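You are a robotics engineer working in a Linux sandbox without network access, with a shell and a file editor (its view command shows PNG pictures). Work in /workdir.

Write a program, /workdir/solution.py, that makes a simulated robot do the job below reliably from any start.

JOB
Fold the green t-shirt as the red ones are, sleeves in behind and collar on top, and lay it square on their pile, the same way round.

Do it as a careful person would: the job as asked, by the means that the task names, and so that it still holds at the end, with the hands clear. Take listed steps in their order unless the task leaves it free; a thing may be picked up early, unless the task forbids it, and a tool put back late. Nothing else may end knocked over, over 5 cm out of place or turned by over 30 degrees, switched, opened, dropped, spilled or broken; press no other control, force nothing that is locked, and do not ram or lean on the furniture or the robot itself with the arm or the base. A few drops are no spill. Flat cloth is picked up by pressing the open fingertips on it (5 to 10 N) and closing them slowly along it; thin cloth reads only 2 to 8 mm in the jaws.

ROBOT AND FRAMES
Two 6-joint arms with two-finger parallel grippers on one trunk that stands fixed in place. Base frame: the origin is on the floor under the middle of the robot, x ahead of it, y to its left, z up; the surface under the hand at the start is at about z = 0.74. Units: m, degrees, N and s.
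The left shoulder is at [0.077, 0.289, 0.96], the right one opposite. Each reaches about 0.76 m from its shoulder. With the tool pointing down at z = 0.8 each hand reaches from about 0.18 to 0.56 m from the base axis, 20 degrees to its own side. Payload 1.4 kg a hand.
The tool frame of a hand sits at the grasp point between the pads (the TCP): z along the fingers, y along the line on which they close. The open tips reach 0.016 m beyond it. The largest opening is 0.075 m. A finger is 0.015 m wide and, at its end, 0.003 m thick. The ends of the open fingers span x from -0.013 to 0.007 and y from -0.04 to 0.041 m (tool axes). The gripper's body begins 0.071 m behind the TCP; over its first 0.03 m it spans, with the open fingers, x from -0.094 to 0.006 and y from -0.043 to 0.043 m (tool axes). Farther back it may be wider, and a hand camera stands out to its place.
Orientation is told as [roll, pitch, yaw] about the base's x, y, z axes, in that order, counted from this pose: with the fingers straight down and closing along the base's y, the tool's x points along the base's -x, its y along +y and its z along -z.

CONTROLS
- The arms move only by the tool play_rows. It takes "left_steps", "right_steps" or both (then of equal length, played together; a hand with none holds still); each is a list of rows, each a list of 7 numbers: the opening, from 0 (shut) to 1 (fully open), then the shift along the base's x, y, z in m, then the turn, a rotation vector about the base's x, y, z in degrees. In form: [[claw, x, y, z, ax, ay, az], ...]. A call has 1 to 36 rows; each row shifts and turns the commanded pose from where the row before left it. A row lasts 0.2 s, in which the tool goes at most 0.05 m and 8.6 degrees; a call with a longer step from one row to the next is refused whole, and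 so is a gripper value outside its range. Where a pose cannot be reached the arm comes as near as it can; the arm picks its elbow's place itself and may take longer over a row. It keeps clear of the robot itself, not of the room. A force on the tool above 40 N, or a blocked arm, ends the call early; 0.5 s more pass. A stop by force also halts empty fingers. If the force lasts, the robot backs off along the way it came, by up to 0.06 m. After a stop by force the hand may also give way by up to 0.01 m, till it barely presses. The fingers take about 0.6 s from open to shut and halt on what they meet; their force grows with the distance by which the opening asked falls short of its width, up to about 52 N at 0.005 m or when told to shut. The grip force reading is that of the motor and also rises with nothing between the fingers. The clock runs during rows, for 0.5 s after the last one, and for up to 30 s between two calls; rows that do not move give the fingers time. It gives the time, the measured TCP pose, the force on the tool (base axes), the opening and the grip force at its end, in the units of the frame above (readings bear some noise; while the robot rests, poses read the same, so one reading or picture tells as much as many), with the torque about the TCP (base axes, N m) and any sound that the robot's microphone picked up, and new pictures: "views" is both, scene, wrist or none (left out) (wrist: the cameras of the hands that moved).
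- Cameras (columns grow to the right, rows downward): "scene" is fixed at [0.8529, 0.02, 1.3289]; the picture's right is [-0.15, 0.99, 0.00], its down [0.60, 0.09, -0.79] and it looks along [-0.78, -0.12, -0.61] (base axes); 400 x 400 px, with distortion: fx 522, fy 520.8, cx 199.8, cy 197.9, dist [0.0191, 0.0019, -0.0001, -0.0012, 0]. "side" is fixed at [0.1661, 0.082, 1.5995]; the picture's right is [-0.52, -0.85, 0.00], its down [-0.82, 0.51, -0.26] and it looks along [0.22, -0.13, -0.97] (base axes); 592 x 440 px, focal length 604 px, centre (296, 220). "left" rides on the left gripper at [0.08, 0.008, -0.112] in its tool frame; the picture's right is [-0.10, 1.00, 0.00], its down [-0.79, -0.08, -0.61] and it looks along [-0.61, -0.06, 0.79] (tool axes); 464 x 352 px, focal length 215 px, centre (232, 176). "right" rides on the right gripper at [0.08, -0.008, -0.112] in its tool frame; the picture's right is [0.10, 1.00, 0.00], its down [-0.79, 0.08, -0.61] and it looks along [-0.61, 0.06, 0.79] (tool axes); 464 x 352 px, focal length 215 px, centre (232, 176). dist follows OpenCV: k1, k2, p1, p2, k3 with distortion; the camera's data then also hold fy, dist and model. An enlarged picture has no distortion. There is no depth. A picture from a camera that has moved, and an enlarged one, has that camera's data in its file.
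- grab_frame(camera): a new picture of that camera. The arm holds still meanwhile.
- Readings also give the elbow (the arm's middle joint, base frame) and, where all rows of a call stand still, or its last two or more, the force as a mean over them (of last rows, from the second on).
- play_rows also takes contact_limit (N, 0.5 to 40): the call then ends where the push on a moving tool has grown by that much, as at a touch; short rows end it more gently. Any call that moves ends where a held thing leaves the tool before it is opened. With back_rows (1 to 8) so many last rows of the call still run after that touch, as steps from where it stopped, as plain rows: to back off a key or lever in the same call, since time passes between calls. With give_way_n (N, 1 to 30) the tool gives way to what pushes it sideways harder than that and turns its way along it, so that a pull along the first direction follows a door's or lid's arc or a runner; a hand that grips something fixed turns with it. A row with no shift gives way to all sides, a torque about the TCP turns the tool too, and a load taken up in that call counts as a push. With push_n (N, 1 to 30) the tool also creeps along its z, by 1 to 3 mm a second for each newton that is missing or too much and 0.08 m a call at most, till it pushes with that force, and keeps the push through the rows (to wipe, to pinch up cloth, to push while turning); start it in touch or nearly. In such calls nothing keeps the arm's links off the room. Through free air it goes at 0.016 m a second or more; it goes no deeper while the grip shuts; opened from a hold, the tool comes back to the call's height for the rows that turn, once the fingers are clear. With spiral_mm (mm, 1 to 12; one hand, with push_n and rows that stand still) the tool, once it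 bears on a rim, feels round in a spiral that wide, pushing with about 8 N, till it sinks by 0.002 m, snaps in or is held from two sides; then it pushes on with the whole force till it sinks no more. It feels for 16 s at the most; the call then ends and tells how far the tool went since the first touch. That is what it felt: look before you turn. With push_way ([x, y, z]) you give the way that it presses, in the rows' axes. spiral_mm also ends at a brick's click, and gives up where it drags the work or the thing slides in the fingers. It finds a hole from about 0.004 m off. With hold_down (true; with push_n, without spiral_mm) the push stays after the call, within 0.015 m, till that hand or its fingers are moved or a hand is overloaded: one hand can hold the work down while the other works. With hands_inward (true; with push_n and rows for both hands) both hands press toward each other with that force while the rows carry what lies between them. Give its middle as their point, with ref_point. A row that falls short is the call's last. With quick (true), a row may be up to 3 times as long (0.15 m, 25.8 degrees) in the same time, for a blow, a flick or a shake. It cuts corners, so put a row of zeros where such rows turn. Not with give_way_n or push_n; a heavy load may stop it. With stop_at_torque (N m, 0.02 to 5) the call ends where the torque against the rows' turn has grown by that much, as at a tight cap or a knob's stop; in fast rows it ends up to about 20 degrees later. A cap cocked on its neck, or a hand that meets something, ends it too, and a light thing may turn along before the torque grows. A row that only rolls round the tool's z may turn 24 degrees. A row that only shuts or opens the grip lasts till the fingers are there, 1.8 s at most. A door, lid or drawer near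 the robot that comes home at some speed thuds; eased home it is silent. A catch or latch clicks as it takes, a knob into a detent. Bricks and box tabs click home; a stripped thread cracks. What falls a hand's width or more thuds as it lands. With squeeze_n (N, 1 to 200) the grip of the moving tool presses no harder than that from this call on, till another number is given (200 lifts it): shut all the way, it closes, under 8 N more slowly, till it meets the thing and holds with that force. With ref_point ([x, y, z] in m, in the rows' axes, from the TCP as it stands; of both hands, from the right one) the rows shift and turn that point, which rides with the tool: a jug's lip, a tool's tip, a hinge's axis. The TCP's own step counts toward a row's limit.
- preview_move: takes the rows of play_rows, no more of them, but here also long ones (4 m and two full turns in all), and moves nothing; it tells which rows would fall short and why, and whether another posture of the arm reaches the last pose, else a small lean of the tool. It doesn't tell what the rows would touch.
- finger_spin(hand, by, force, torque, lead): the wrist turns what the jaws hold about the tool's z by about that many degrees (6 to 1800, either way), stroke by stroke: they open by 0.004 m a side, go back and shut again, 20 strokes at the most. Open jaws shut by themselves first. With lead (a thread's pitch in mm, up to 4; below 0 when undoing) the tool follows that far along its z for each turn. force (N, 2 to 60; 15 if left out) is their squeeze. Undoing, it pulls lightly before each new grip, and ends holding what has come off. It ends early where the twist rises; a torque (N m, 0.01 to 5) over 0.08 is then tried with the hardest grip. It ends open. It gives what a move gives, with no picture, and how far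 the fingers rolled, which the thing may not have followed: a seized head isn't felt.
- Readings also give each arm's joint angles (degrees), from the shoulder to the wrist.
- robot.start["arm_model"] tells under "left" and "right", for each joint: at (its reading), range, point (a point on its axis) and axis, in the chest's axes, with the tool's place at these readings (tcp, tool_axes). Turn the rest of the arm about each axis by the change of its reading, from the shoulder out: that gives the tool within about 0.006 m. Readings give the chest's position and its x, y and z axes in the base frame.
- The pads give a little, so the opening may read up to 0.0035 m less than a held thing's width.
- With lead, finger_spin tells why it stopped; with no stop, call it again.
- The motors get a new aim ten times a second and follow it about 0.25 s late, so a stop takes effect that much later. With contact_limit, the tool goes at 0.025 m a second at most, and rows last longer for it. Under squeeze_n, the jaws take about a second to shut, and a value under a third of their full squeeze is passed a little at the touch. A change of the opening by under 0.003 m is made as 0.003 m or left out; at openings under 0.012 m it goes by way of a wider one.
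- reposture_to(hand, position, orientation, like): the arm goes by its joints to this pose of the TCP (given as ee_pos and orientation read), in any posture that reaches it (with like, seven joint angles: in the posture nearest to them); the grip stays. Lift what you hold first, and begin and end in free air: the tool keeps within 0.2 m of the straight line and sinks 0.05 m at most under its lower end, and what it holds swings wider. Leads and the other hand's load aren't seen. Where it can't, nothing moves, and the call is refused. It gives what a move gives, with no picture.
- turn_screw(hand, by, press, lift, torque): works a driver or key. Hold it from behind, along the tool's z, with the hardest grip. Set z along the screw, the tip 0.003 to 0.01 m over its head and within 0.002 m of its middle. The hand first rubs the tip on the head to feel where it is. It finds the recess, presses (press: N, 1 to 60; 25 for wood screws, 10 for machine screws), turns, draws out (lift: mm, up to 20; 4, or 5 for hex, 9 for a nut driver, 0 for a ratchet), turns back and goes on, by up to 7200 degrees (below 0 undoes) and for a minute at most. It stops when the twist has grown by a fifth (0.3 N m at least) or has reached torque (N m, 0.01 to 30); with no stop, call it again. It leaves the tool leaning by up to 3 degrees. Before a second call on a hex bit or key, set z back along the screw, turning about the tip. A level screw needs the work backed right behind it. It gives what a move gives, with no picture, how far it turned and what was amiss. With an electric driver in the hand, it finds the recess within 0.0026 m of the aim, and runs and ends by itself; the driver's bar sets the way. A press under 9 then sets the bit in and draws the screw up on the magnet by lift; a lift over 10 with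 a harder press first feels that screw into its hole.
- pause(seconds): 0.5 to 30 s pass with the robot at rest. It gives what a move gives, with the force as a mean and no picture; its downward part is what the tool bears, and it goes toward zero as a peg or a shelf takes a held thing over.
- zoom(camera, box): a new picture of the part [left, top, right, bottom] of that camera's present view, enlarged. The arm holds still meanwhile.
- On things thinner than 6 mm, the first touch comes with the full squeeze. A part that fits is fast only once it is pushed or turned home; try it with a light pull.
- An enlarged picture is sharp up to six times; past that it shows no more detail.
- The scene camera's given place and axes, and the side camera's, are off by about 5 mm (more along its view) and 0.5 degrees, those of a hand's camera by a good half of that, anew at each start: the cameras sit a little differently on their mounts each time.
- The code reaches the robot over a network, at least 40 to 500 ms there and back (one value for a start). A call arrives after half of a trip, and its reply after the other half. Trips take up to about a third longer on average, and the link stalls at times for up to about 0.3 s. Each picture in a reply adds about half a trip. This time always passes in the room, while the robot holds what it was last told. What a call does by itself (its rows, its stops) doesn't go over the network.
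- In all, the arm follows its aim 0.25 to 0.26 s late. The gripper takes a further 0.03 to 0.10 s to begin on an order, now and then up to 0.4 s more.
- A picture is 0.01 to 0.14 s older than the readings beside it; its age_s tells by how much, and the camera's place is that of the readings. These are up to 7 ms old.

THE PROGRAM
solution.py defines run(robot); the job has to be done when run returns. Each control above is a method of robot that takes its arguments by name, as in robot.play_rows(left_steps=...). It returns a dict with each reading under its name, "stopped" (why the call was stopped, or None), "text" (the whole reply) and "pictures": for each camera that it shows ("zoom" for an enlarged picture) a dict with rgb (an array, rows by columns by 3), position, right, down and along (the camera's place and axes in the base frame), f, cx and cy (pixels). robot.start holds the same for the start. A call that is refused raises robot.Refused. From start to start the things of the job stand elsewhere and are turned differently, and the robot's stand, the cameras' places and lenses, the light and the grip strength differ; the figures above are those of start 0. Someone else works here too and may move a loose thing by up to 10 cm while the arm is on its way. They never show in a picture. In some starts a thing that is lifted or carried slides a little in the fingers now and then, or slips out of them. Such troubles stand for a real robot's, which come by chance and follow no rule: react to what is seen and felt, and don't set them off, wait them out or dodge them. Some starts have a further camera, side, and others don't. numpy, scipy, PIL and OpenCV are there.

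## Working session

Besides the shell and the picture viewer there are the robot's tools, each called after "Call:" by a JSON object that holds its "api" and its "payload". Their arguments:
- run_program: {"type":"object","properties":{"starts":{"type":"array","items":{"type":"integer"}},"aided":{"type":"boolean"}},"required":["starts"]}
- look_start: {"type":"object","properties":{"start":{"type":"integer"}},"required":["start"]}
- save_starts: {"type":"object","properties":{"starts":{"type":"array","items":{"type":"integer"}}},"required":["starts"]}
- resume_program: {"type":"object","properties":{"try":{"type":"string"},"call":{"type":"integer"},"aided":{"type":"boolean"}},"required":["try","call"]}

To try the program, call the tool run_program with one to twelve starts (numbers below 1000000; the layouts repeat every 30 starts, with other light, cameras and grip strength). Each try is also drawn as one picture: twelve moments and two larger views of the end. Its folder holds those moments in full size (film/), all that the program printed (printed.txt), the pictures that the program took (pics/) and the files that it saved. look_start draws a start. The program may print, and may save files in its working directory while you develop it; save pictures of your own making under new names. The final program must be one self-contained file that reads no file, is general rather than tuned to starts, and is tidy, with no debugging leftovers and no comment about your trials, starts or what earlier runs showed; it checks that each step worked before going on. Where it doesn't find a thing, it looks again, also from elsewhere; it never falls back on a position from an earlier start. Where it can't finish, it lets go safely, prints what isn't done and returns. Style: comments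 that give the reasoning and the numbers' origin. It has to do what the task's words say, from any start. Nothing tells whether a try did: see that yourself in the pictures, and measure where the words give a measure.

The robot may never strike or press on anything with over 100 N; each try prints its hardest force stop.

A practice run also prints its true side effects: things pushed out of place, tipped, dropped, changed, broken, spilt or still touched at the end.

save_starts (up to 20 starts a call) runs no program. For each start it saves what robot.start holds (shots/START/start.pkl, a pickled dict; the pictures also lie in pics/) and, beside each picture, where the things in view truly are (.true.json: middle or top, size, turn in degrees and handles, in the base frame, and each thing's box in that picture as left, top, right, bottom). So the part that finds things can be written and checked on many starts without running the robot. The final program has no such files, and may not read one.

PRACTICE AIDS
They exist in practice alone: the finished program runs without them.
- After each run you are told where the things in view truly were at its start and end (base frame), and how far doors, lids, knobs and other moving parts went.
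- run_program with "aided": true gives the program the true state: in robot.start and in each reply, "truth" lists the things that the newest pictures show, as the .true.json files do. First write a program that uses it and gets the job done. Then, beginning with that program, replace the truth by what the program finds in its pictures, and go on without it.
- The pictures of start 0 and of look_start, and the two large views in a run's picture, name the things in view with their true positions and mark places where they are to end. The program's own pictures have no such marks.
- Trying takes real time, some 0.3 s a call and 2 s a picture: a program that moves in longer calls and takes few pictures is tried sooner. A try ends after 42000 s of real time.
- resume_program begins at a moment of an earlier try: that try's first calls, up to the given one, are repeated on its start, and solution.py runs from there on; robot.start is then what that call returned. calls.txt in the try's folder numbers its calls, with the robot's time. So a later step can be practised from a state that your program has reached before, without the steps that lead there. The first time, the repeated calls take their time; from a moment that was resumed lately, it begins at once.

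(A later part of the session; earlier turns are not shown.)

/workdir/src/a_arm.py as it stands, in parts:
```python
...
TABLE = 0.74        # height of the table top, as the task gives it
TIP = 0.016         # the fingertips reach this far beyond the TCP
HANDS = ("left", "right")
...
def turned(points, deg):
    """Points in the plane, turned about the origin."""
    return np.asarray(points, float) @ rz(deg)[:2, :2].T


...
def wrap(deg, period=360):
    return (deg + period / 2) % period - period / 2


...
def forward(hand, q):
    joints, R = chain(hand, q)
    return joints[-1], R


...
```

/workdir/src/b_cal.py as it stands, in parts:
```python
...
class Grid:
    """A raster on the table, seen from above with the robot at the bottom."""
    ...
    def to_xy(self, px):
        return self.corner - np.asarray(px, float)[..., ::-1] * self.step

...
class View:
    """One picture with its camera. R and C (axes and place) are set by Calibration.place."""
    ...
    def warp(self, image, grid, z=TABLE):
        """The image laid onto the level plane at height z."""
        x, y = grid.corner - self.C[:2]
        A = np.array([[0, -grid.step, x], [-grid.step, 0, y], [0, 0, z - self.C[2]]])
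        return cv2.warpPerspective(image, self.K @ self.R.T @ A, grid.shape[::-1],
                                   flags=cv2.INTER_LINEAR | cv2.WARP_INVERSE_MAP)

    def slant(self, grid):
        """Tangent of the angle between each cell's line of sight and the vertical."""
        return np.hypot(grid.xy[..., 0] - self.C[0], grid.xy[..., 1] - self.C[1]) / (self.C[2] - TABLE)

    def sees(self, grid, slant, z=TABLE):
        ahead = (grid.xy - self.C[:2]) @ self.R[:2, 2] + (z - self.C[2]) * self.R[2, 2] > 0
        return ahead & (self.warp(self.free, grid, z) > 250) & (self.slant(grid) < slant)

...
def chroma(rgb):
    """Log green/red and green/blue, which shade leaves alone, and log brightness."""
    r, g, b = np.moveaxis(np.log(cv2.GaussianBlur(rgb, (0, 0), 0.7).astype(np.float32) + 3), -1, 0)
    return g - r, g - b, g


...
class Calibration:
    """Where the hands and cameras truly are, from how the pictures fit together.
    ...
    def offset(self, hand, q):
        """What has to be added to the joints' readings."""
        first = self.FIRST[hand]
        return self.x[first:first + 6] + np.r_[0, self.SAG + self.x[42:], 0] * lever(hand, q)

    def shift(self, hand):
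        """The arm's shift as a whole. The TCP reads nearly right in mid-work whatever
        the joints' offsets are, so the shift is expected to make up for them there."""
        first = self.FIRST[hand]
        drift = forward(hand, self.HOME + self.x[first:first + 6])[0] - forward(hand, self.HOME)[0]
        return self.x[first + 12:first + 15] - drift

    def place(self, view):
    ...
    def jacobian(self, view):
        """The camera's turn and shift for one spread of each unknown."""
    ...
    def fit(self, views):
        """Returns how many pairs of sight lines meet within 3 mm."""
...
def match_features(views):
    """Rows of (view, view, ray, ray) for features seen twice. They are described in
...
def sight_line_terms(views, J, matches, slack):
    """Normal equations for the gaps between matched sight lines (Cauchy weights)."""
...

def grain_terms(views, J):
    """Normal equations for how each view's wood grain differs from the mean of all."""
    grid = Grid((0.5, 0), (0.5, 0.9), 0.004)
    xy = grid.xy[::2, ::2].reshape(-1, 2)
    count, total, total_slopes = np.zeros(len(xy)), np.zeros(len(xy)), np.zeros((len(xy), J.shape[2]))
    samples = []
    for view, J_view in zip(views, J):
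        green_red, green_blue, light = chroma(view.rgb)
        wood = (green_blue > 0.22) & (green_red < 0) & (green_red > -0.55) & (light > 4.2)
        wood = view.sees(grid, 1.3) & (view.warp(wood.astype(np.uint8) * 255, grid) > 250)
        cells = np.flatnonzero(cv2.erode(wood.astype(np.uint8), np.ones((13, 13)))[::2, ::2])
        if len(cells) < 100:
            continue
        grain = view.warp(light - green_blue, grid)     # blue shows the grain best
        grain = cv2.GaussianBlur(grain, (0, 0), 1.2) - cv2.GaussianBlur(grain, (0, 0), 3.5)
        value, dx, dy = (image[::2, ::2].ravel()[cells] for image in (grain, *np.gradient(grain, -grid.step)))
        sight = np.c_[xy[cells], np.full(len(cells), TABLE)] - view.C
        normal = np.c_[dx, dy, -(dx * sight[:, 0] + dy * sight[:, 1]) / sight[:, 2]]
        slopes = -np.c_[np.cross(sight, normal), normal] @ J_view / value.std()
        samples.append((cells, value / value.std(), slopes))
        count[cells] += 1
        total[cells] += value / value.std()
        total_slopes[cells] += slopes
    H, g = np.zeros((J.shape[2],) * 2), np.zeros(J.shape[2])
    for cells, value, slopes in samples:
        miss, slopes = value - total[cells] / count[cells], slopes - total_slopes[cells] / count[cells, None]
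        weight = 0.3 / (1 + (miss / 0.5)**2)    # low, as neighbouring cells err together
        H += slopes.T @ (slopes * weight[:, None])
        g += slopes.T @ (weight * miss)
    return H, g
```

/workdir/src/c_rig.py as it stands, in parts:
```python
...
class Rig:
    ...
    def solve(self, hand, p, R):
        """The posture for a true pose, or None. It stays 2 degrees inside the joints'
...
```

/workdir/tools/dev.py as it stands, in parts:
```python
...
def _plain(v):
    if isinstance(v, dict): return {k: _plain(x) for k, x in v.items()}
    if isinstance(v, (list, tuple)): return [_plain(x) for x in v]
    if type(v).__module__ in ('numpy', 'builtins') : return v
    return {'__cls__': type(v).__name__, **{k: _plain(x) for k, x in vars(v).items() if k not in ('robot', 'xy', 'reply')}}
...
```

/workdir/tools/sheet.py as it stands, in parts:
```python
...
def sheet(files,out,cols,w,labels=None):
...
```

View /workdir/runs/006_start0/film.png

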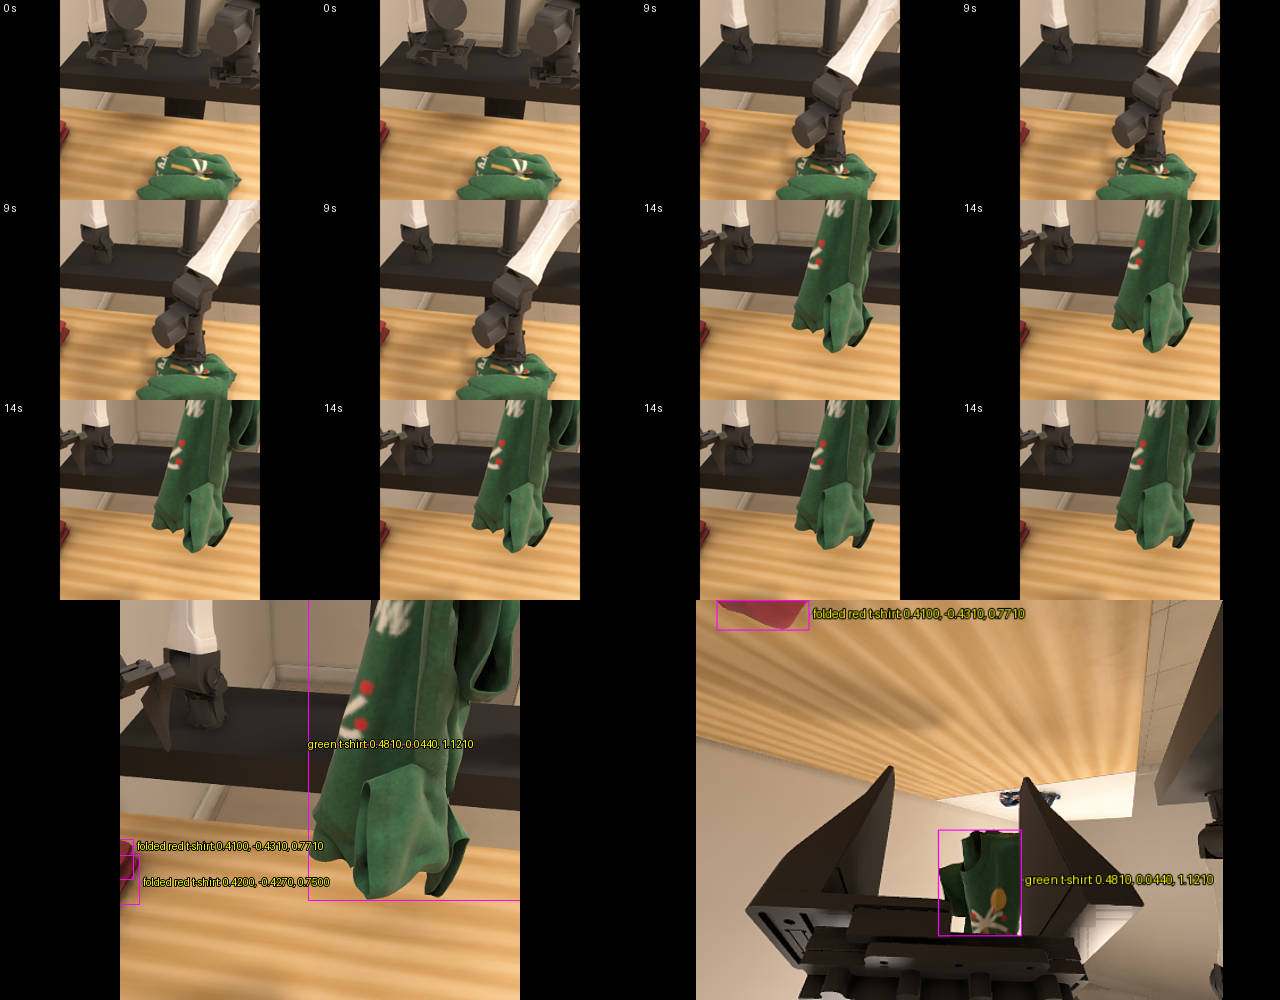

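```bash
cd /workdir && ls runs/006_start0 runs/006_start0/* | head -70; cat exp/e2.py; cat tools/sheet.py
```

```text
runs/006_start0/calls.txt
runs/006_start0/film.png
runs/006_start0/pics.pkl
runs/006_start0/printed.txt
runs/006_start0/solution.py

runs/006_start0:
calls.txt
film
film.png
pics
pics.pkl
printed.txt
solution.py

runs/006_start0/film:
00_0s.png
01_0s.png
02_9s.png
03_9s.png
04_9s.png
05_9s.png
06_14s.png
07_14s.png
08_14s.png
09_14s.png
10_14s.png
11_14s.png

runs/006_start0/pics:
000_left.json
000_left.png
000_right.json
000_right.png
000_scene.json
000_scene.png
000_side.json
000_side.png
001_left.json
001_left.png
001_right.json
001_right.png
003_left.json
003_left.png
005_left.json
005_left.png
005_right.json
005_right.png
005_scene.json
005_scene.png
006_side.json
006_side.png
def run(robot):
    x=X(robot);T=x.truth();print('wall',time.time())
    c=np.array(T['centre'])
    k={0.445:0,0.383:1,0.387:2,0.409:3}[T['centre'][0]]
    cs=np.array(T['corners']);print(cs)
    d=cs-c;a=np.degrees(np.arctan2(d[:,1],d[:,0]));print(a)
    want=[-170,-65,0,100][k]
    i=np.argmin(np.abs((a-want+180)%360-180));u=d[i,:2]/np.linalg.norm(d[i,:2])
    p=cs[i,:2]-u*0.02
    yaw=(a[i]+30+90)%180-90-30
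    print('variant',k,p,yaw)
    R=minR('left',[*p,0.76],yaw)
    x.go('away',right=([0.27,-0.40,1.0],toolR(-20,10),1),left=([*p,0.86],R,0.6),joint=True,kw=dict(views='wrist'))
    x.go('down',left=[([*p,0.77],None,0.6),([*p,0.752],None,0.6)])
    x.go('shut',left=(None,None,0),kw=dict(views='wrist',push_n=7))
    x.cmd['left']=x.pose('left')
    x.go('lift',left=[([*p,0.95],None,0),([0.45,0.05,1.15],toolR(-30,45),0),([0.45,0.05,1.38],toolR(-30,92),0)],
       right=[(None,None,1),([0.3,-0.36,0.97],toolR(40,15),1),([0.32,-0.3,0.95],toolR(55,40),1)],step=0.047,turn=8,hold=2,kw=dict(views='both'))
    x.grab('side');x.show()
    print('wall',time.time())
    pickle.dump(x.pics,open('pics.pkl','wb'))
import sys,cv2,numpy as np
def sheet(files,out,cols,w,labels=None):
    ims=[]
    for i,f in enumerate(files):
        im=cv2.imread(f) if isinstance(f,str) else f
        h=int(round(im.shape[0]*w/im.shape[1]))
        im=cv2.resize(im,(w,h),interpolation=cv2.INTER_AREA if w<im.shape[1] else cv2.INTER_CUBIC)
        if labels is not None:
            cv2.putText(im,str(labels[i]),(3,14),0,0.45,(0,0,0),3);cv2.putText(im,str(labels[i]),(3,14),0,0.45,(255,255,255),1)
        ims.append(im)
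    H=max(i.shape[0] for i in ims)
    rows=(len(ims)+cols-1)//cols
    S=np.zeros((rows*H,cols*w,3),np.uint8)
    for i,im in enumerate(ims):
        S[(i//cols)*H:(i//cols)*H+im.shape[0],(i%cols)*w:(i%cols+1)*w]=im
    cv2.imwrite(out,S)
if __name__=='__main__':
    out,cols,w=sys.argv[1],int(sys.argv[2]),int(sys.argv[3])
    fs=sys.argv[4:]
    sheet(fs,out,cols,w,[ '/'.join(f.split('/')[-3::2]) if len(f.split('/'))>2 else f for f in fs])
```

```bash
cd /workdir && cat > tools/lib.py <<'E'
import os,glob,pickle,sys
os.environ['OPENBLAS_NUM_THREADS']='1'
for _f in sorted(glob.glob('/workdir/src/*.py')): exec(compile(open(_f).read(),_f,'exec'))
sys.path.insert(0,'/workdir/tools')
from sheet import sheet
np.set_printoptions(precision=3,suppress=True,linewidth=200)
def log(*a): print(*a)
def trace(*a,**k): pass
def revive(v):
    if isinstance(v,dict):
        d={k:revive(x) for k,x in v.items()}
        if '__cls__' in d:
            c=globals().get(d.pop('__cls__'))
            if c is None: return d
            o=c.__new__(c);o.__dict__.update(d)
            if c is Grid: o.xy=o.to_xy(np.dstack(np.meshgrid(np.arange(o.shape[1]),np.arange(o.shape[0])))).astype(np.float32)
            return o
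        return d
    if isinstance(v,list): return [revive(x) for x in v]
    return v
def load(f): return revive(pickle.load(open(f,'rb')))
E
cat > /tmp/col.py <<'E'
exec(open('/workdir/tools/lib.py').read())
from PIL import Image,ImageDraw
P=np.zeros((400,500,3),np.uint8)
for s in range(34):
    st=pickle.load(open(f'shots/{s}/start.pkl','rb'))
    o=f'{s:2d}'
    for cam,p in st['pictures'].items():
        gr,gb,l=chroma(p['rgb'])
        wood=(gb>0.22)&(gr<0)&(gr>-0.6)&(l>4.4)
        green=cv2.erode(((gr>0.05)&(gb>0.1)).astype(np.uint8),np.ones((5,5)))>0
        red=cv2.erode(((gr<-0.7)).astype(np.uint8),np.ones((5,5)))>0
        f=lambda m:('%5.2f %5.2f %3.1f'%tuple(np.median(a[m]) for a in (gr,gb,l))) if m.sum()>80 else ' '*15
        if cam in('left','right'): o+=f' | {cam[0]} W {f(wood)} G {f(green)} R {f(red)}'
    print(o)
E
python3 /tmp/col.py
```

```text
 0 | r W -0.27  0.41 5.0 G  0.36  0.40 4.4 R -0.95  0.04 3.9 | l W -0.26  0.41 5.1 G  0.40  0.39 4.5 R                
 1 | r W -0.31  0.46 5.0 G  0.32  0.45 4.4 R -0.99  0.09 4.1 | l W -0.26  0.44 5.0 G  0.40  0.43 4.1 R                
 2 | r W -0.24  0.41 5.0 G  0.41  0.43 4.1 R -0.87  0.06 4.1 | l W -0.22  0.41 4.8 G  0.46  0.41 3.9 R                
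 3 | r W -0.21  0.42 5.2 G  0.43  0.41 4.6 R -0.87  0.06 4.2 | l W -0.25  0.47 5.3 G  0.39  0.46 4.7 R -0.90  0.13 3.6
 4 | r W -0.19  0.38 5.0 G  0.48  0.37 4.1 R -0.88  0.00 3.9 | l W -0.21  0.39 5.0 G  0.47  0.38 4.1 R                
 5 | r W -0.20  0.41 5.0 G  0.46  0.38 4.2 R -0.91  0.02 4.0 | l W -0.21  0.41 5.0 G  0.48  0.41 4.1 R                
 6 | r W -0.27  0.42 5.0 G  0.37  0.42 4.0 R -0.94  0.05 4.0 | l W -0.24  0.40 5.1 G  0.43  0.39 4.1 R                
 7 | r W -0.25  0.44 4.9 G  0.40  0.43 4.3 R -0.94  0.08 3.9 | l W -0.23  0.47 5.0 G  0.44  0.46 4.3 R -0.96  0.15 3.0
 8 | r W -0.18  0.38 5.1 G  0.47  0.36 4.2 R -0.87  0.00 4.0 | l W -0.28  0.42 5.0 G  0.41  0.42 3.9 R                
 9 | r W -0.17  0.37 5.0 G  0.48  0.34 4.5 R -0.87 -0.02 4.1 | l W -0.17  0.37 5.1 G  0.51  0.34 4.5 R -0.85 -0.02 3.3
10 | r W -0.21  0.42 5.2 G  0.42  0.42 4.6 R -0.98  0.06 3.8 | l W -0.19  0.40 5.2 G  0.43  0.41 4.7 R                
11 | r W -0.22  0.41 5.2 G  0.41  0.40 4.3 R -0.89  0.05 4.1 | l W -0.25  0.43 5.0 G  0.41  0.42 4.1 R                
12 | r W -0.25  0.44 4.9 G  0.38  0.43 4.3 R -0.94  0.08 3.8 | l W -0.23  0.45 5.1 G  0.42  0.43 4.5 R -0.93  0.08 3.2
13 | r W -0.21  0.40 5.2 G  0.43  0.40 4.4 R -0.87  0.04 4.1 | l W -0.23  0.41 5.0 G  0.44  0.41 4.3 R -0.90  0.07 3.3
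14 | r W -0.23  0.44 5.2 G  0.40  0.44 4.5 R -0.88  0.09 4.1 | l W -0.24  0.43 4.9 G  0.42  0.44 4.1 R -0.93  0.07 3.4
15 | r W -0.21  0.38 5.2 G  0.42  0.38 4.6 R -0.88  0.03 4.1 | l W -0.20  0.40 5.2 G  0.46  0.40 4.6 R -0.88  0.05 3.4
16 | r W -0.23  0.37 5.1 G  0.39  0.39 4.5 R -0.92  0.03 3.9 | l W -0.25  0.44 5.2 G  0.38  0.42 4.6 R -0.92  0.09 3.7
17 | r W -0.24  0.40 5.0 G  0.38  0.40 4.4 R -0.93  0.04 3.8 | l W -0.26  0.43 5.0 G  0.37  0.43 4.5 R -0.91  0.10 3.5
18 | r W -0.25  0.42 5.1 G  0.38  0.41 4.4 R -0.95  0.06 4.1 | l W -0.22  0.38 5.1 G  0.45  0.37 4.2 R                
19 | r W -0.25  0.43 5.2 G  0.39  0.42 4.2 R -0.93  0.06 4.1 | l W -0.26  0.44 5.1 G  0.41  0.43 4.2 R                
20 | r W -0.21  0.29 5.0 G  0.39  0.37 4.8 R                 | l W -0.19  0.35 5.3 G  0.37  0.38 4.7 R -0.91  0.03 4.0
21 | r W -0.20  0.42 5.0 G  0.47  0.42 4.2 R -0.89  0.05 3.8 | l W -0.24  0.45 5.0 G  0.42  0.45 4.2 R -0.89  0.10 3.3
22 | r W -0.24  0.40 5.0 G  0.39  0.38 4.4 R -0.92  0.03 3.9 | l W -0.24  0.41 5.2 G  0.41  0.39 4.6 R                
23 | r W -0.20  0.39 5.1 G  0.46  0.38 4.2 R -0.87  0.02 4.0 | l W -0.28  0.43 5.0 G  0.37  0.43 4.0 R                
24 | r W -0.20  0.39 5.0 G  0.46  0.40 4.3 R -0.89  0.03 3.9 | l W -0.20  0.39 5.3 G  0.45  0.39 4.6 R                
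25 | r W -0.20  0.42 5.0 G  0.41  0.44 4.2 R                 | l W -0.25  0.45 5.1 G  0.39  0.43 4.4 R                
26 | r W -0.21  0.42 5.1 G  0.41  0.42 4.4 R -0.92  0.06 4.1 | l W -0.22  0.42 5.2 G  0.43  0.41 4.4 R                
27 | r W -0.24  0.38 5.1 G  0.40  0.38 4.3 R -0.90  0.02 4.0 | l W -0.24  0.41 4.9 G  0.42  0.41 4.1 R                
28 | r W -0.20  0.39 5.3 G  0.43  0.37 4.5 R -0.87  0.03 4.2 | l W -0.19  0.37 5.3 G  0.47  0.37 4.3 R                
29 | r W -0.22  0.41 5.1 G  0.41  0.39 4.6 R -0.89  0.04 4.0 | l W -0.20  0.40 5.1 G  0.46  0.39 4.5 R -0.92  0.04 3.2
30 | r W -0.26  0.41 5.0 G  0.37  0.41 4.4 R -0.95  0.04 3.9 | l W -0.21  0.40 5.1 G  0.44  0.39 4.5 R -0.88  0.04 3.3
31 | r W -0.24  0.41 5.1 G  0.40  0.40 4.4 R -0.94  0.04 4.1 | l W -0.23  0.41 5.3 G  0.39  0.39 4.6 R                
32 | r W -0.13  0.33 5.0 G  0.56  0.33 4.1 R -0.84 -0.05 3.6 | l W -0.18  0.37 5.0 G  0.50  0.37 4.1 R                
33 | r W -0.23  0.39 5.0 G  0.42  0.41 4.3 R -0.92  0.03 3.9 | l W -0.16  0.38 5.4 G  0.41  0.38 4.7 R -0.92  0.05 3.7
```

```bash
cd /workdir && cat exp/e3.py; python3 - <<'E'
import pickle
p=pickle.load(open('/workdir/runs/007_start20/pics.pkl','rb'))
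print(type(p),len(p)); x=p[0]; print(type(x), x.keys() if isinstance(x,dict) else [type(a) for a in x])
E
sed -n 1,200p old/xlib.py | grep -n "pics" 
```

```text
def viewq(h):
    s=SIDE[h];out=[]
    for (px,py,pz,yaw,tilt) in [(0.30,0.15,1.0,-25,2),(0.30,0.30,1.08,0,20),(0.32,0.45,1.0,30,2),(0.25,0.55,1.0,60,2),(0.42,0.40,0.98,0,10),(0.45,0.2,0.98,-20,16),(0.36,0.12,0.93,-30,0)]:
        out.append(ik(h,[px,s*py,pz],toolR(s*yaw,tilt)))
    for q in [(20,10,70,85,110,-70),(10,10,70,85,70,100),(10,20,65,85,120,-90),(-10,25,70,80,65,90),(30,0,60,86,90,0),(10,30,60,86,90,110),(10,30,60,86,90,-110)]:
        out.append(np.array(q,float))
    return out
def run(robot):
    x=X(robot);print('wall',time.time())
    x.keep(robot.start,'start')
    V={h:viewq(h) for h in SIDE}
    n=len(V['left'])
    for i in range(n):
        x.go('v%d'%i,joint=True,step=0.047,turn=8,kw=dict(views='wrist'),hold=1,left=(*fk('left',V['left'][i]),0),right=(*fk('right',V['right'][(i+2)%n]),0))
    x.grab('scene')
    if 'side' in robot.start['pictures']: x.grab('side')
    pickle.dump(x.pics,open('pics.pkl','wb'));print('wall',time.time())
<class 'list'> 34
<class 'dict'> dict_keys(['position', 'right', 'down', 'along', 'f', 'cx', 'cy', 'fy', 'dist', 'model', 'age_s', 'rgb', 'cam', 'tag', 'q', 'truth'])
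7:        s.robot=robot;s.t0=time.time();s.r=robot.start;s.pics=[];s.cmd={}
41:            s.pics.append(dict(p,cam=c,tag=tag,q={h:s.q(h) for h in SIDE},truth=r.get('truth')))
```

```bash
cd /workdir && mkdir -p data && cat > /tmp/mkroom.py <<'E'
exec(open('/workdir/tools/lib.py').read())
exec(open('/workdir/tools/dev.py').read())
for s in (0,15,21,10,16,20,25,27,2,9):
    P=pickle.load(open(f'runs/007_start{s}/pics.pkl','rb'))
    views=[View(p['cam'],p,np.array(p['q'][p['cam']]) if p['cam'] in HANDS else None) for p in P if p['tag']!='start']
    c=Calibration();t=time.time();n=c.fit(views);print(s,n,time.time()-t,c.x[:6],c.x[15:21])
    pickle.dump(_plain(dict(views=views,x=c.x)),open(f'data/room_{s}.pkl','wb'))
for s in (0,15,29,12):
    d=load(glob.glob(f'runs/008_start{s}/tr_*_cal.pkl')[0]); pickle.dump(_plain(d),open(f'data/room_1{s:02d}.pkl','wb'))
E
python3 /tmp/mkroom.py
cat > /tmp/room.py <<'E'
exec(open('/workdir/tools/lib.py').read())
ims=[];L=[]
for f in sorted(glob.glob('data/room_*.pkl')):
    views=[v for v in load(f)['views'] if v.q is not None]
    g=Grid((0.5,0),(0.75,1.15),0.008)
    acc=np.zeros(g.shape+(3,));W=np.zeros(g.shape)
    for v in views:
        gr,gb,l=chroma(v.rgb)
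        wood=(gb>0.24)&(gr<0)&(gr>-0.55)&(l>4.0);green=(gr>0.1)&(gb>0.15);red=(gr<-0.6)&(gb<0.25)
        w=v.sees(g,3.0)/(0.3+v.slant(g)**2)**2
        acc+=v.warp(np.dstack([wood,green,red]).astype(np.float32),g)*w[...,None];W+=w
    im=(acc/(W[...,None]+1e-9)*255).astype(np.uint8);im[W==0]=60
    ims.append(im);L.append(f[10:-4])
sheet(ims,'v/a.jpg',5,288,L)
E
python3 /tmp/room.py
```

```text
0 1058 5.318778038024902 [ 0.185 -0.658 -0.532  3.538  2.236  0.32 ] [ 0.11  -0.399 -0.556  0.582 -1.116  4.066]
15 1060 5.173368453979492 [ 0.327  0.078 -1.09   1.29   0.461  5.908] [ 0.839 -0.1   -1.     2.592  2.15   3.208]
21 1030 5.493961811065674 [-0.3   -1.163 -0.835  0.445  0.061  0.975] [ 0.325 -0.76  -0.657 -0.956 -0.4   -2.644]
10 1012 7.604416370391846 [ 0.204 -0.353 -1.121 -2.46  -2.334 -1.509] [-0.546 -0.831 -0.459  0.149 -0.098  0.334]
16 1269 7.100623846054077 [ 0.081 -0.816 -0.786 -0.828 -1.978  2.592] [ 0.099 -1.197 -0.107  2.238  0.682  4.472]
20 941 7.106603145599365 [-0.229  0.544 -0.453  1.013  0.649 -3.797] [-0.492 -0.231  0.291 -0.259  0.477 -1.336]
25 1306 7.482773542404175 [ 0.012 -1.    -0.228  1.6   -0.313 -2.763] [ 0.39  -0.434 -0.459  1.782  0.067  7.514]
27 1174 5.8359174728393555 [ 0.248 -0.257 -1.149  1.572 -1.432  2.354] [ 0.168 -0.521 -0.     5.064  1.116  0.721]
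2 1535 5.711021423339844 [ 0.525 -0.434 -0.564 -4.038 -0.021  0.33 ] [-0.413 -0.765  0.107 -3.121 -0.503  0.9  ]
9 969 5.088850021362305 [-0.404 -0.54  -1.267  3.619 -0.485 -1.219] [ 0.052 -0.833 -0.399  2.413 -1.506  1.277]
```

View /workdir/v/a.jpg

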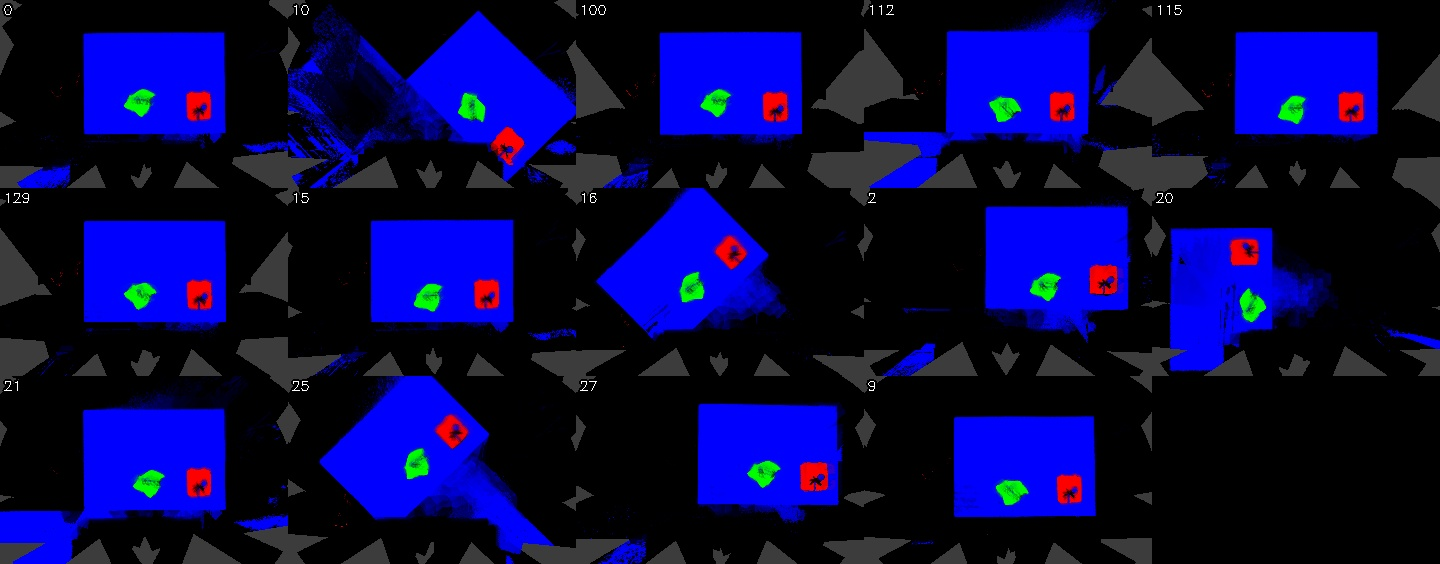

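```bash
cd /workdir && cat > src/d_see.py <<'E'


# ---------------------------------------------------------------- seeing

def disc(radius):
    return cv2.getStructuringElement(cv2.MORPH_ELLIPSE, (2 * round(radius) + 1,) * 2)


def colours(view):
    """Green cloth, red cloth, wood and white print. The bounds lie midway between the
    log green/red of red cloth (-0.9), of wood (-0.25) and of green cloth (0.4)."""
    green_red, green_blue, light = chroma(view.rgb)
    green = (green_red > 0.05) & (green_blue > 0.16)
    red = (green_red < -0.58) & (green_blue < 0.25)
    wood = (green_red > -0.55) & (green_red <= 0.05) & (green_blue > 0.24) & (light > 3.6)
    white = (green_red > -0.3) & (green_blue < 0.16) & (light > 4.6)
    return np.dstack([green, red, wood, white]).astype(np.float32)


def patch(mask, grid, gap):
    """The largest piece of a mask, with gaps and holes (the print) closed."""
    mask = cv2.morphologyEx(mask.astype(np.uint8), cv2.MORPH_OPEN, disc(1))
    mask = cv2.morphologyEx(mask, cv2.MORPH_CLOSE, disc(gap / 2 / grid.step))
    contours, _ = cv2.findContours(mask, cv2.RETR_EXTERNAL, cv2.CHAIN_APPROX_NONE)
    if not contours:
        return mask > 0, np.zeros((0, 2))
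    contour = max(contours, key=cv2.contourArea)
    return cv2.fillPoly(np.zeros_like(mask), [contour], 1) > 0, grid.to_xy(contour[:, 0])


class TopView:
    """Several pictures laid onto one level plane. Steep and near ones count most, as they
    misplace raised cloth least. Colours that are none of the known ones don't count."""

    def __init__(self, views, grid, z=TABLE + 0.003, slant=1.7):
        self.grid = grid
        votes, total = np.zeros(grid.shape + (4,), np.float32), np.zeros(grid.shape, np.float32)
        for view in views:
            weight = view.sees(grid, slant, z) / ((0.2 + view.slant(grid)**2) * (view.C[2] - z))**2
            votes += view.warp(colours(view), grid, z) * weight[..., None]
            total += weight
        known = votes[..., :3].sum(2)
        self.seen = total > 0
        self.green, self.red, self.wood = np.moveaxis(votes[..., :3] > 0.5 * known[..., None] + 1e-6, -1, 0)
        self.white = votes[..., 3] > 0.5 * total + 1e-6
        rim = cv2.dilate(self.green.astype(np.uint8), disc(0.012 / grid.step)) > 0
        self.shirt, self.outline = patch(self.green | self.white & rim, grid, 0.008)
        self.area = self.shirt.sum() * grid.step**2


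class Box:
    """A rectangle on the table; `size` is along `yaw` and across it."""

    def __init__(self, centre, yaw, size):
        self.centre, self.yaw, self.size = np.asarray(centre, float), yaw, np.asarray(size, float)

    def local(self, xy):
        return turned(np.asarray(xy)[..., :2] - self.centre, -self.yaw)

    def world(self, uv):
        return turned(uv, self.yaw) + self.centre

    def depth(self, xy):
        """How far inside the points lie; below 0 outside."""
        return (self.size / 2 - np.abs(self.local(xy))).min(-1)

    def corners(self):
        return self.world(np.array([[1, 1], [1, -1], [-1, -1], [-1, 1]]) * self.size / 2)


def best_run(values):
    """First and last-plus-one index of the stretch with the greatest sum, and that sum."""
    total = np.r_[0, np.cumsum(values)]
    gain = total - np.minimum.accumulate(total)
    end = int(gain.argmax())
    return int(total[:end + 1].argmin()), end, gain[end]


def find_table(views):
    """The rectangle on which nearly all views agree to see wood or cloth. The floor has
    a like colour, but lies lower, so that the views disagree about it."""
    grid = Grid((0.5, 0), 1.1, 0.008)
    votes, total = np.zeros(grid.shape, np.float32), np.zeros(grid.shape, np.float32)
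    for view in views:
        seen = view.sees(grid, 3)
        votes += view.warp(colours(view)[..., :3].sum(2), grid) * seen
        total += seen
    score = cv2.morphologyEx(votes / (total + 0.01), cv2.MORPH_CLOSE, disc(3)) - 0.85
    middle, found = (np.array(grid.shape) - 1) / 2, []
    for yaw in range(-45, 45):
        upright = cv2.warpAffine(score, cv2.getRotationMatrix2D(middle, -yaw, 1), grid.shape, borderValue=-1)
        left, right, _ = best_run(np.maximum(upright, -0.03).sum(0))
        for _ in range(2):
            top, bottom, _ = best_run(upright[:, left:right].sum(1))
            left, right, gain = best_run(upright[top:bottom].sum(0))
        centre = (middle - np.array([top + bottom - 1, left + right - 1]) / 2) * grid.step
        found.append((gain, yaw, centre, np.array([bottom - top, right - left]) * grid.step))
    _, yaw, centre, size = max(found, key=lambda fit: fit[0])
    return Box(grid.to_xy(middle) + turned(centre, yaw), yaw, size)


def find_pile(views, grid, z):
    """The red pile as a Box whose yaw points to the collars, or None."""
    top = TopView(views, grid, z, 2.5)
    mask, outline = patch(top.red, grid, 0.03)
    if mask.sum() * grid.step**2 < 0.02:
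        return None
    _, size, angle = cv2.minAreaRect(outline.astype(np.float32))
    pile = Box(outline.mean(0), angle + 90 * (size[1] > size[0]), (0, 0))
    # The outermost hundredth on each side is left out, as rounded corners and fringes lie there.
    low, high = np.percentile(pile.local(grid.xy[mask]), [1, 99], axis=0)
    pile = Box(pile.world((low + high) / 2), pile.yaw, (high - low) / 0.98)
    # The print is on the chest, below the collar, and runs on round the fold.
    printed = pile.local(grid.xy[(pile.depth(grid.xy) > 0.012) & mask & ~top.red])
    if len(printed) and printed[:, 0].mean() > 0:
        pile.yaw += 180
    pile.yaw = wrap(pile.yaw)
    return pile
E
cat > /tmp/room.py <<'E'
exec(open('/workdir/tools/lib.py').read())
import time
ims=[];L=[]
for f in sorted(glob.glob('data/room_*.pkl')):
    views=[v for v in load(f)['views'] if v.q is not None]
    t=time.time();T=find_table(views);t1=time.time()
    P=find_pile(views,Grid((0.5,0),(0.6,1.0),0.004),TABLE+0.04);t2=time.time()
    g=Grid((0.45,0),(0.4,0.6),0.003);top=TopView(views,g);t3=time.time()
    print(f[10:-4],T.centre,T.yaw,T.size,'|',P.centre,round(P.yaw,1),P.size,'|',round(top.area,4),top.outline.mean(0),np.diff([t,t1,t2,t3]))
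E
python3 /tmp/room.py; python3 - <<'E'
import json,glob
for s in (0,10,15,16,2,20,21,25,27,9):
    o=set()
    for f in glob.glob(f'/workdir/shots/{s}/pics/*.true.json'):
        j=json.load(open(f))
        for t in (j if isinstance(j,list) else j.get('things',j)):
            if isinstance(t,dict) and 'red' in t['name']: o.add(str([t.get(k) for k in ('centre','turn_deg','yaw_deg','turn')]))
    print(s,o)
E
```

```text
0 [ 0.584 -0.08 ] 0 [0.808 1.12 ] | [ 0.398 -0.43 ] 2.0 [0.211 0.179] | 0.0325 [0.439 0.034] [0.431 0.486 0.349]
10 [ 0.51 -0.5 ] -43 [0.752 1.104] | [ 0.113 -0.579] -45.0 [0.208 0.193] | 0.0337 [ 0.388 -0.318] [0.362 0.487 0.34 ]
100 [ 0.588 -0.084] 0 [0.816 1.128] | [ 0.394 -0.434] 0.0 [0.208 0.184] | 0.0318 [0.435 0.032] [0.357 0.484 0.339]
112 [ 0.592 -0.076] 0 [0.824 1.128] | [ 0.398 -0.422] 0.0 [0.208 0.184] | 0.0329 [0.384 0.027] [0.367 0.553 0.347]
115 [ 0.588 -0.08 ] 0 [0.816 1.136] | [ 0.396 -0.43 ] 0.0 [0.212 0.184] | 0.0324 [0.376 0.027] [0.269 0.387 0.261]
129 [ 0.584 -0.084] 0 [0.808 1.128] | [ 0.394 -0.434] 0.0 [0.208 0.184] | 0.0324 [0.4   0.031] [0.285 0.42  0.326]
15 [ 0.588 -0.08 ] 0 [0.816 1.136] | [ 0.395 -0.429] 1.5 [0.212 0.179] | 0.0332 [0.376 0.029] [0.368 0.5   0.341]
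16 [0.628 0.281] -45 [1.072 0.816] | [ 0.71  -0.088] 45.0 [0.211 0.188] | 0.0338 [0.451 0.225] [0.294 0.468 0.316]
2 [ 0.692 -0.388] 0 [0.816 1.128] | [ 0.49  -0.724] 1.3 [0.209 0.196] | 0.0343 [ 0.468 -0.302] [0.294 0.416 0.343]
20 [0.16  0.601] 27 [0.336 0.792] | [0.712 0.406] 90.0 [0.208 0.188] | 0.0343 [0.314 0.358] [0.417 0.669 0.371]
21 [ 0.582 -0.083] 1 [0.8   1.128] | [ 0.395 -0.431] 2.0 [0.21  0.179] | 0.0327 [ 0.4   -0.042] [0.278 0.433 0.354]
25 [0.674 0.225] -45 [1.12 0.8 ] | [ 0.776 -0.16 ] 45.0 [0.208 0.185] | 0.0345 [0.543 0.123] [0.381 0.664 0.406]
27 [ 0.62 -0.38] 0 [0.784 1.112] | [ 0.43  -0.714] 0.0 [0.2   0.192] | 0.0332 [ 0.481 -0.351] [0.372 0.549 0.423]
9 [ 0.528 -0.128] 0 [0.792 1.12 ] | [ 0.346 -0.48 ] 0.0 [0.208 0.18 ] | 0.0334 [ 0.329 -0.027] [0.296 0.416 0.287]
0 {'[[0.41, -0.431, 0.771], None, None, None]', '[[0.42, -0.427, 0.75], None, None, None]'}
10 {'[[0.126, -0.595, 0.771], None, None, None]', '[[0.136, -0.599, 0.75], None, None, None]'}
15 {'[[0.41, -0.431, 0.771], None, None, None]', '[[0.42, -0.427, 0.75], None, None, None]'}
16 set()
2 set()
20 set()
21 {'[[0.41, -0.431, 0.771], None, None, None]'}
25 set()
27 {'[[0.46, -0.731, 0.771], None, None, None]', '[[0.47, -0.727, 0.75], None, None, None]'}
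9 {'[[0.36, -0.481, 0.771], None, None, None]', '[[0.37, -0.477, 0.75], None, None, None]'}
```

```bash
cd /workdir && cat > /tmp/g.py <<'E'
exec(open('/workdir/tools/lib.py').read())
for f in ('100','112'):
    views=load(f'data/room_{f}.pkl')['views']
    self=Calibration()
    matches = match_features([self.place(view) for view in views])
    for step, slack in enumerate([0.01, 0.006, 0.004, 0.003, 0.002, 0.002] + [0.0015] * 10):
        J = np.array([self.jacobian(view) for view in views])
        H, g, gaps = sight_line_terms(views, J, matches, slack)
        if step >= 7:
            H, g = (a + b for a, b in zip((H, g), grain_terms(views, J)))
        self.x = self.x - np.linalg.solve(H + np.eye(len(g)), g + self.x / self.SPREAD) * self.SPREAD
        if step in (0,5,6,7,8,10,15): print(step,self.x[1:4],self.x[6:9],self.x[9:15]*1000,self.x[27:30]*1000,self.x[33:36]*1000,self.x[39:42]*1000,self.x[42:],np.median(abs(gaps)).round(4))
E
python3 /tmp/g.py
```

```text
0 [-0.957  1.107  2.493] [-0.303 -0.102  0.286] [ 1.05  -3.246 -2.618 -0.479  0.376  6.048] [-3.275  0.835  0.635] [-0.614  0.699  0.021] [ 2.698 -2.062 -5.184] [ 0.076  0.021 -0.366 -0.197] 0.009
5 [-0.728  1.187  2.498] [-0.198  0.117 -0.009] [ 3.142 -3.719 -2.71  -0.546  4.991 -2.131] [-1.124 -4.366 -2.732] [ 0.03  -1.477 -0.231] [-1.301 -1.388  1.177] [-0.22  -0.1   -0.35  -0.118] 0.001
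6 [-0.684  1.093  2.572] [-0.176  0.115 -0.032] [ 3.065 -3.603 -2.618 -0.474  4.798 -1.869] [-1.143 -4.239 -2.431] [ 0.139 -1.462 -0.118] [-1.331 -1.243  0.788] [-0.218 -0.098 -0.367 -0.116] 0.001
7 [-1.403  1.298  3.071] [-0.128  0.062  0.016] [ 2.971 -3.134 -2.944 -3.818  4.882  1.021] [-5.327 -4.899  1.991] [-2.529 -1.429  1.583] [-5.115 -1.411  4.385] [ 0.181 -0.636 -0.236 -0.112] 0.001
8 [-1.317  1.108  3.157] [-0.114  0.093  0.002] [ 3.364 -3.015 -3.071 -6.315  4.588  2.386] [-8.412 -4.892  3.877] [-3.514 -1.201  1.46 ] [-10.314  -1.764   6.883] [ 0.1   -0.743 -0.179 -0.087] 0.0011
10 [-0.969  0.751  3.205] [-0.123  0.176  0.009] [ 3.997 -2.96  -3.182 -9.685  3.63   3.938] [-12.255  -4.734   5.512] [-2.372 -0.253  2.268] [-17.691  -2.284  11.109] [-0.144 -0.809 -0.135 -0.03 ] 0.0012
15 [-0.621  0.321  3.319] [-0.145  0.28   0.017] [  4.745  -3.018  -3.06  -13.745  -0.7     5.974] [-16.706  -2.56    7.244] [-1.902  1.647  3.944] [-25.652  -1.409  16.047] [-0.4   -0.87  -0.121  0.054] 0.0014
0 [-0.58   3.121 -4.185] [ 0.04  -1.032  0.705] [-4.075  0.231  6.431  4.166 -8.065  4.374] [ 1.145 11.933  9.487] [-4.273  1.312 -3.985] [ 4.854  0.271 -1.371] [ 0.549 -0.079 -0.682 -0.225] 0.0061
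5 [-0.175  0.147 -4.84 ] [ 0.157 -0.393  0.729] [-2.018  2.412  3.822 -0.996 -1.531  4.732] [ 2.499  3.559 -1.437] [-0.892 -1.363 -3.894] [1.751 1.858 3.509] [-0.174 -0.293 -0.171  0.109] 0.0014
6 [-0.11  -0.033 -4.819] [ 0.171 -0.393  0.68 ] [-1.72   2.394  3.56  -0.962 -1.515  4.677] [ 2.549  3.016 -1.698] [-0.864 -1.335 -3.908] [1.194 1.723 3.271] [-0.174 -0.247 -0.158  0.084] 0.0014
7 [-1.41   1.11  -4.781] [ 0.219 -0.425  0.666] [-2.236  2.572  4.092 -3.153 -0.002  7.942] [-0.327  3.167  1.903] [-1.761 -0.953 -3.136] [1.706 2.217 0.448] [ 0.212 -0.686 -0.046  0.047] 0.0014
8 [-1.658  1.4   -4.833] [ 0.238 -0.437  0.679] [-1.952  2.704  4.765 -5.255  0.415  9.261] [-2.362  3.679  3.177] [-2.693 -1.384 -3.609] [0.369 2.158 1.892] [ 0.157 -0.814 -0.023  0.054] 0.0016
10 [-1.695  1.574 -4.926] [ 0.243 -0.418  0.743] [-1.355  2.881  5.47  -8.322  1.008 10.738] [-4.853  4.496  4.151] [-4.837 -1.201 -4.62 ] [-3.665  2.212  4.24 ] [-0.048 -0.942 -0.016  0.112] 0.0016
15 [-1.503  1.537 -4.945] [ 0.237 -0.375  0.862] [ -0.133   3.141   6.222 -13.531   2.869  12.852] [-9.069  5.491  5.416] [-5.225 -1.206 -2.712] [-10.101   1.921   9.712] [-0.376 -1.144 -0.013  0.223] 0.0016
```

```bash
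cd /workdir && python3 - <<'E'
s=open('src/b_cal.py').read()
a=s.index('def grain_terms')
s=s[:a]+'''def grain_terms(views, J):
    """Normal equations for how each view's wood grain differs from the mean of all."""
    grid = Grid((0.5, 0), (0.5, 0.9), 0.004)
    xy = grid.xy[::2, ::2].reshape(-1, 2)
    count, mean, samples = np.full((len(xy), 1), 1e-9), np.zeros((len(xy), 3)), []
    for view, J_view in zip(views, J):
        wood = view.sees(grid, 1.3) & (view.warp(colours(view)[..., 2], grid) > 0.98)
        cells = np.flatnonzero(cv2.erode(wood.astype(np.uint8), np.ones((13, 13)))[::2, ::2])
        if len(cells) < 100:
            continue
        grain = view.warp(np.log(view.rgb[..., 2] + np.float32(3)), grid)    # blue shows the grain best
        grain = cv2.GaussianBlur(grain, (0, 0), 1.3) - cv2.GaussianBlur(grain, (0, 0), 3.5)
        grain = np.dstack([grain, *np.gradient(grain, -grid.step)])[::2, ::2].reshape(-1, 3)[cells]
        grain /= grain[:, 0].std()
        samples.append((view, J_view, cells, grain[:, 0]))
        count[cells] += 1
        mean[cells] += grain
    mean /= count
    slopes, mean_slopes = [], np.zeros((len(xy), J.shape[2]))
    for view, J_view, cells, _ in samples:
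        sight, rise = np.c_[xy[cells], np.full(len(cells), TABLE)] - view.C, mean[cells, 1:]
        normal = np.c_[rise, -(rise * sight[:, :2]).sum(1) / sight[:, 2]]
        slopes.append(-np.c_[np.cross(sight, normal), normal] @ J_view)
        mean_slopes[cells] += slopes[-1] / count[cells]
    H, g = np.zeros((J.shape[2],) * 2), np.zeros(J.shape[2])
    for (_, _, cells, value), slope in zip(samples, slopes):
        miss, slope = value - mean[cells, 0], slope - mean_slopes[cells]
        weight = 0.3 / (1 + (miss / 0.5)**2)    # low, as neighbouring cells err together
        H += slope.T @ (slope * weight[:, None])
        g += slope.T @ (weight * miss)
    return H, g
'''
open('src/b_cal.py','w').write(s)
E
cat > /tmp/g.py <<'E'
exec(open('/workdir/tools/lib.py').read())
for f in ('100','112','115','129'):
    views=load(f'data/room_{f}.pkl')['views']
    D=load(glob.glob(f'runs/008_start{int(f)-100}/tr_*_press.pkl')[0])['D']
    self=Calibration()
    def touch():
        o=[]
        for h in HANDS:
            for d in D:
                if d[0]==h and d[2]==0.745:
                    p,R=forward(h,d[4]+self.offset(h,d[4]));p=p+self.shift(h)
                    o.append(min((p+R@[x,y,TIP])[2] for x in(-.003,) for y in(-.023,.023))-TABLE)
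        return np.round(np.array(o)*1000,1)
    matches = match_features([self.place(view) for view in views]);print(f,touch())
    for step, slack in enumerate([0.01, 0.006, 0.004, 0.003, 0.002, 0.002] + [0.0015] * 10):
        J = np.array([self.jacobian(view) for view in views])
        H, g, gaps = sight_line_terms(views, J, matches, slack)
        if step >= 7:
            H, g = (a + b for a, b in zip((H, g), grain_terms(views, J)))
        self.x = self.x - np.linalg.solve(H + np.eye(len(g)), g + self.x / self.SPREAD) * self.SPREAD
        if step in (6,8,10,15): print(step,self.x[1:4],(self.x[9:15]*1000).round(1),(self.x[27:30]*1000).round(1),self.x[42:],np.median(abs(gaps)).round(4),touch())
E
python3 /tmp/g.py
```

```text
100 [-4.1 -4.6 -0.   3.8 -3.4 -5.8 -4.5 -3.7]
6 [-0.684  1.093  2.572] [ 3.1 -3.6 -2.6 -0.5  4.8 -1.9] [-1.1 -4.2 -2.4] [-0.218 -0.098 -0.367 -0.116] 0.001 [-4.2 -5.3 -1.9 -0.1 -4.  -7.1 -6.2 -5.1]
8 [-1.25   1.226  3.104] [ 3.2 -3.2 -3.7  1.4  6.1  0.8] [-0.4 -4.5  2.1] [ 0.125 -0.768 -0.216 -0.233] 0.0012 [-2.7 -3.2  0.7  2.6 -1.  -2.1  0.5  2.5]
10 [-1.282  1.207  3.102] [ 3.1 -3.2 -3.9  1.5  5.3  0.7] [-0.3 -3.9  2.3] [ 0.137 -0.745 -0.207 -0.254] 0.0012 [-2.9 -3.4  0.4  2.3 -1.  -2.   0.6  2.6]
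15 [-1.286  1.202  3.097] [ 3.  -3.3 -4.   1.4  4.6  0.6] [-0.3 -3.5  2.3] [ 0.138 -0.741 -0.208 -0.258] 0.0012 [-3.1 -3.6  0.3  2.2 -1.  -2.   0.6  2.7]
112 [ -2.2  -9.3 -12.6 -18.8  -2.6  -5.   -4.7  -3.3]
6 [-0.11  -0.033 -4.819] [-1.7  2.4  3.6 -1.  -1.5  4.7] [ 2.5  3.  -1.7] [-0.174 -0.247 -0.158  0.084] 0.0014 [ 1.2 -0.6  3.   3.6 -3.8 -4.9 -3.2 -0.7]
8 [-1.632  1.586 -4.98 ] [-2.1  2.9  4.7 -1.  -1.8  8.3] [2.9 2.4 2.8] [ 0.056 -0.845 -0.019  0.052] 0.0015 [ 4.4  4.4  9.4 10.8  0.2 -0.3  2.2  5. ]
10 [-2.009  2.019 -5.083] [-2.3  3.   5.4 -1.1 -2.5  9. ] [3.  2.6 2.7] [ 0.043 -0.852 -0.046  0.065] 0.0015 [ 5.1  5.6 11.  12.6  0.1 -0.4  2.1  5. ]
15 [-2.186  2.27  -5.137] [-2.4  3.1  5.7 -0.8 -1.8  9.2] [3.5 3.2 2.4] [ 0.019 -0.886 -0.068  0.073] 0.0016 [ 5.5  6.3 12.  13.8  0.  -0.5  2.1  5.1]
115 [-3.5 -5.  -5.5 -5.  -3.9 -4.3 -1.9  1.3]
6 [0.352 0.168 0.925] [-1.9 -2.5  1.2 -1.8  2.2  1.9] [ 0.6 -2.3  0.9] [-0.168 -0.435 -0.417  0.042] 0.0009 [ 0.7 -1.7 -1.2 -0.3 -0.6 -2.7 -1.   0.6]
8 [-0.756  0.422  1.145] [-1.2 -2.1  1.3 -1.2  1.4  3.6] [ 0.6 -2.6  1.9] [ 0.142 -0.69  -0.253 -0.013] 0.001 [-0.1 -0.7  0.7  2.1 -1.4 -2.4 -0.2  1.6]
10 [-0.805  0.42   1.148] [-1.2 -2.   1.4 -0.5  1.1  3.7] [ 1.3 -2.6  2. ] [ 0.151 -0.693 -0.238 -0.017] 0.001 [-0.1 -0.6  0.8  2.3 -1.4 -2.3 -0.1  1.7]
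15 [-0.822  0.418  1.144] [-1.2 -2.   1.5 -0.4  1.2  3.9] [ 1.5 -2.1  2.2] [ 0.157 -0.677 -0.229  0.   ] 0.0011 [ 0.1 -0.5  1.   2.4 -1.2 -2.2  0.   1.8]
129 [-3.8 -4.9 -3.1 -1.  -2.6 -4.5 -7.4 -9.9]
6 [-0.554  0.295  1.646] [ 1.3 -1.4 -1.5 -0.9  0.8 -1.1] [-1.4 -3.6 -1. ] [-0.118 -0.162 -0.315  0.111] 0.0011 [-4.4 -5.  -2.8 -1.1 -1.5 -4.9 -4.4 -5. ]
8 [-1.52   0.822  1.972] [ 3.4 -1.4 -2.2  0.9  1.6  4. ] [ 0.7 -4.8  3.2] [ 0.205 -0.666 -0.249 -0.093] 0.0012 [-0.9 -0.4  2.5  4.7  0.6 -0.6  1.6  1.9]
10 [-1.614  0.913  1.942] [ 3.4 -1.1 -2.4  0.7  1.   3.8] [ 0.9 -2.5  3.1] [ 0.239 -0.664 -0.248 -0.125] 0.0012 [-1.2 -0.7  2.2  4.2  0.3 -0.9  1.3  1.6]
15 [-1.619  0.937  1.936] [ 3.4 -1.  -2.4  0.7  0.5  3.9] [ 1.  -1.4  3. ] [ 0.24  -0.685 -0.239 -0.126] 0.0012 [-1.1 -0.6  2.3  4.3  0.3 -0.9  1.3  1.7]
```

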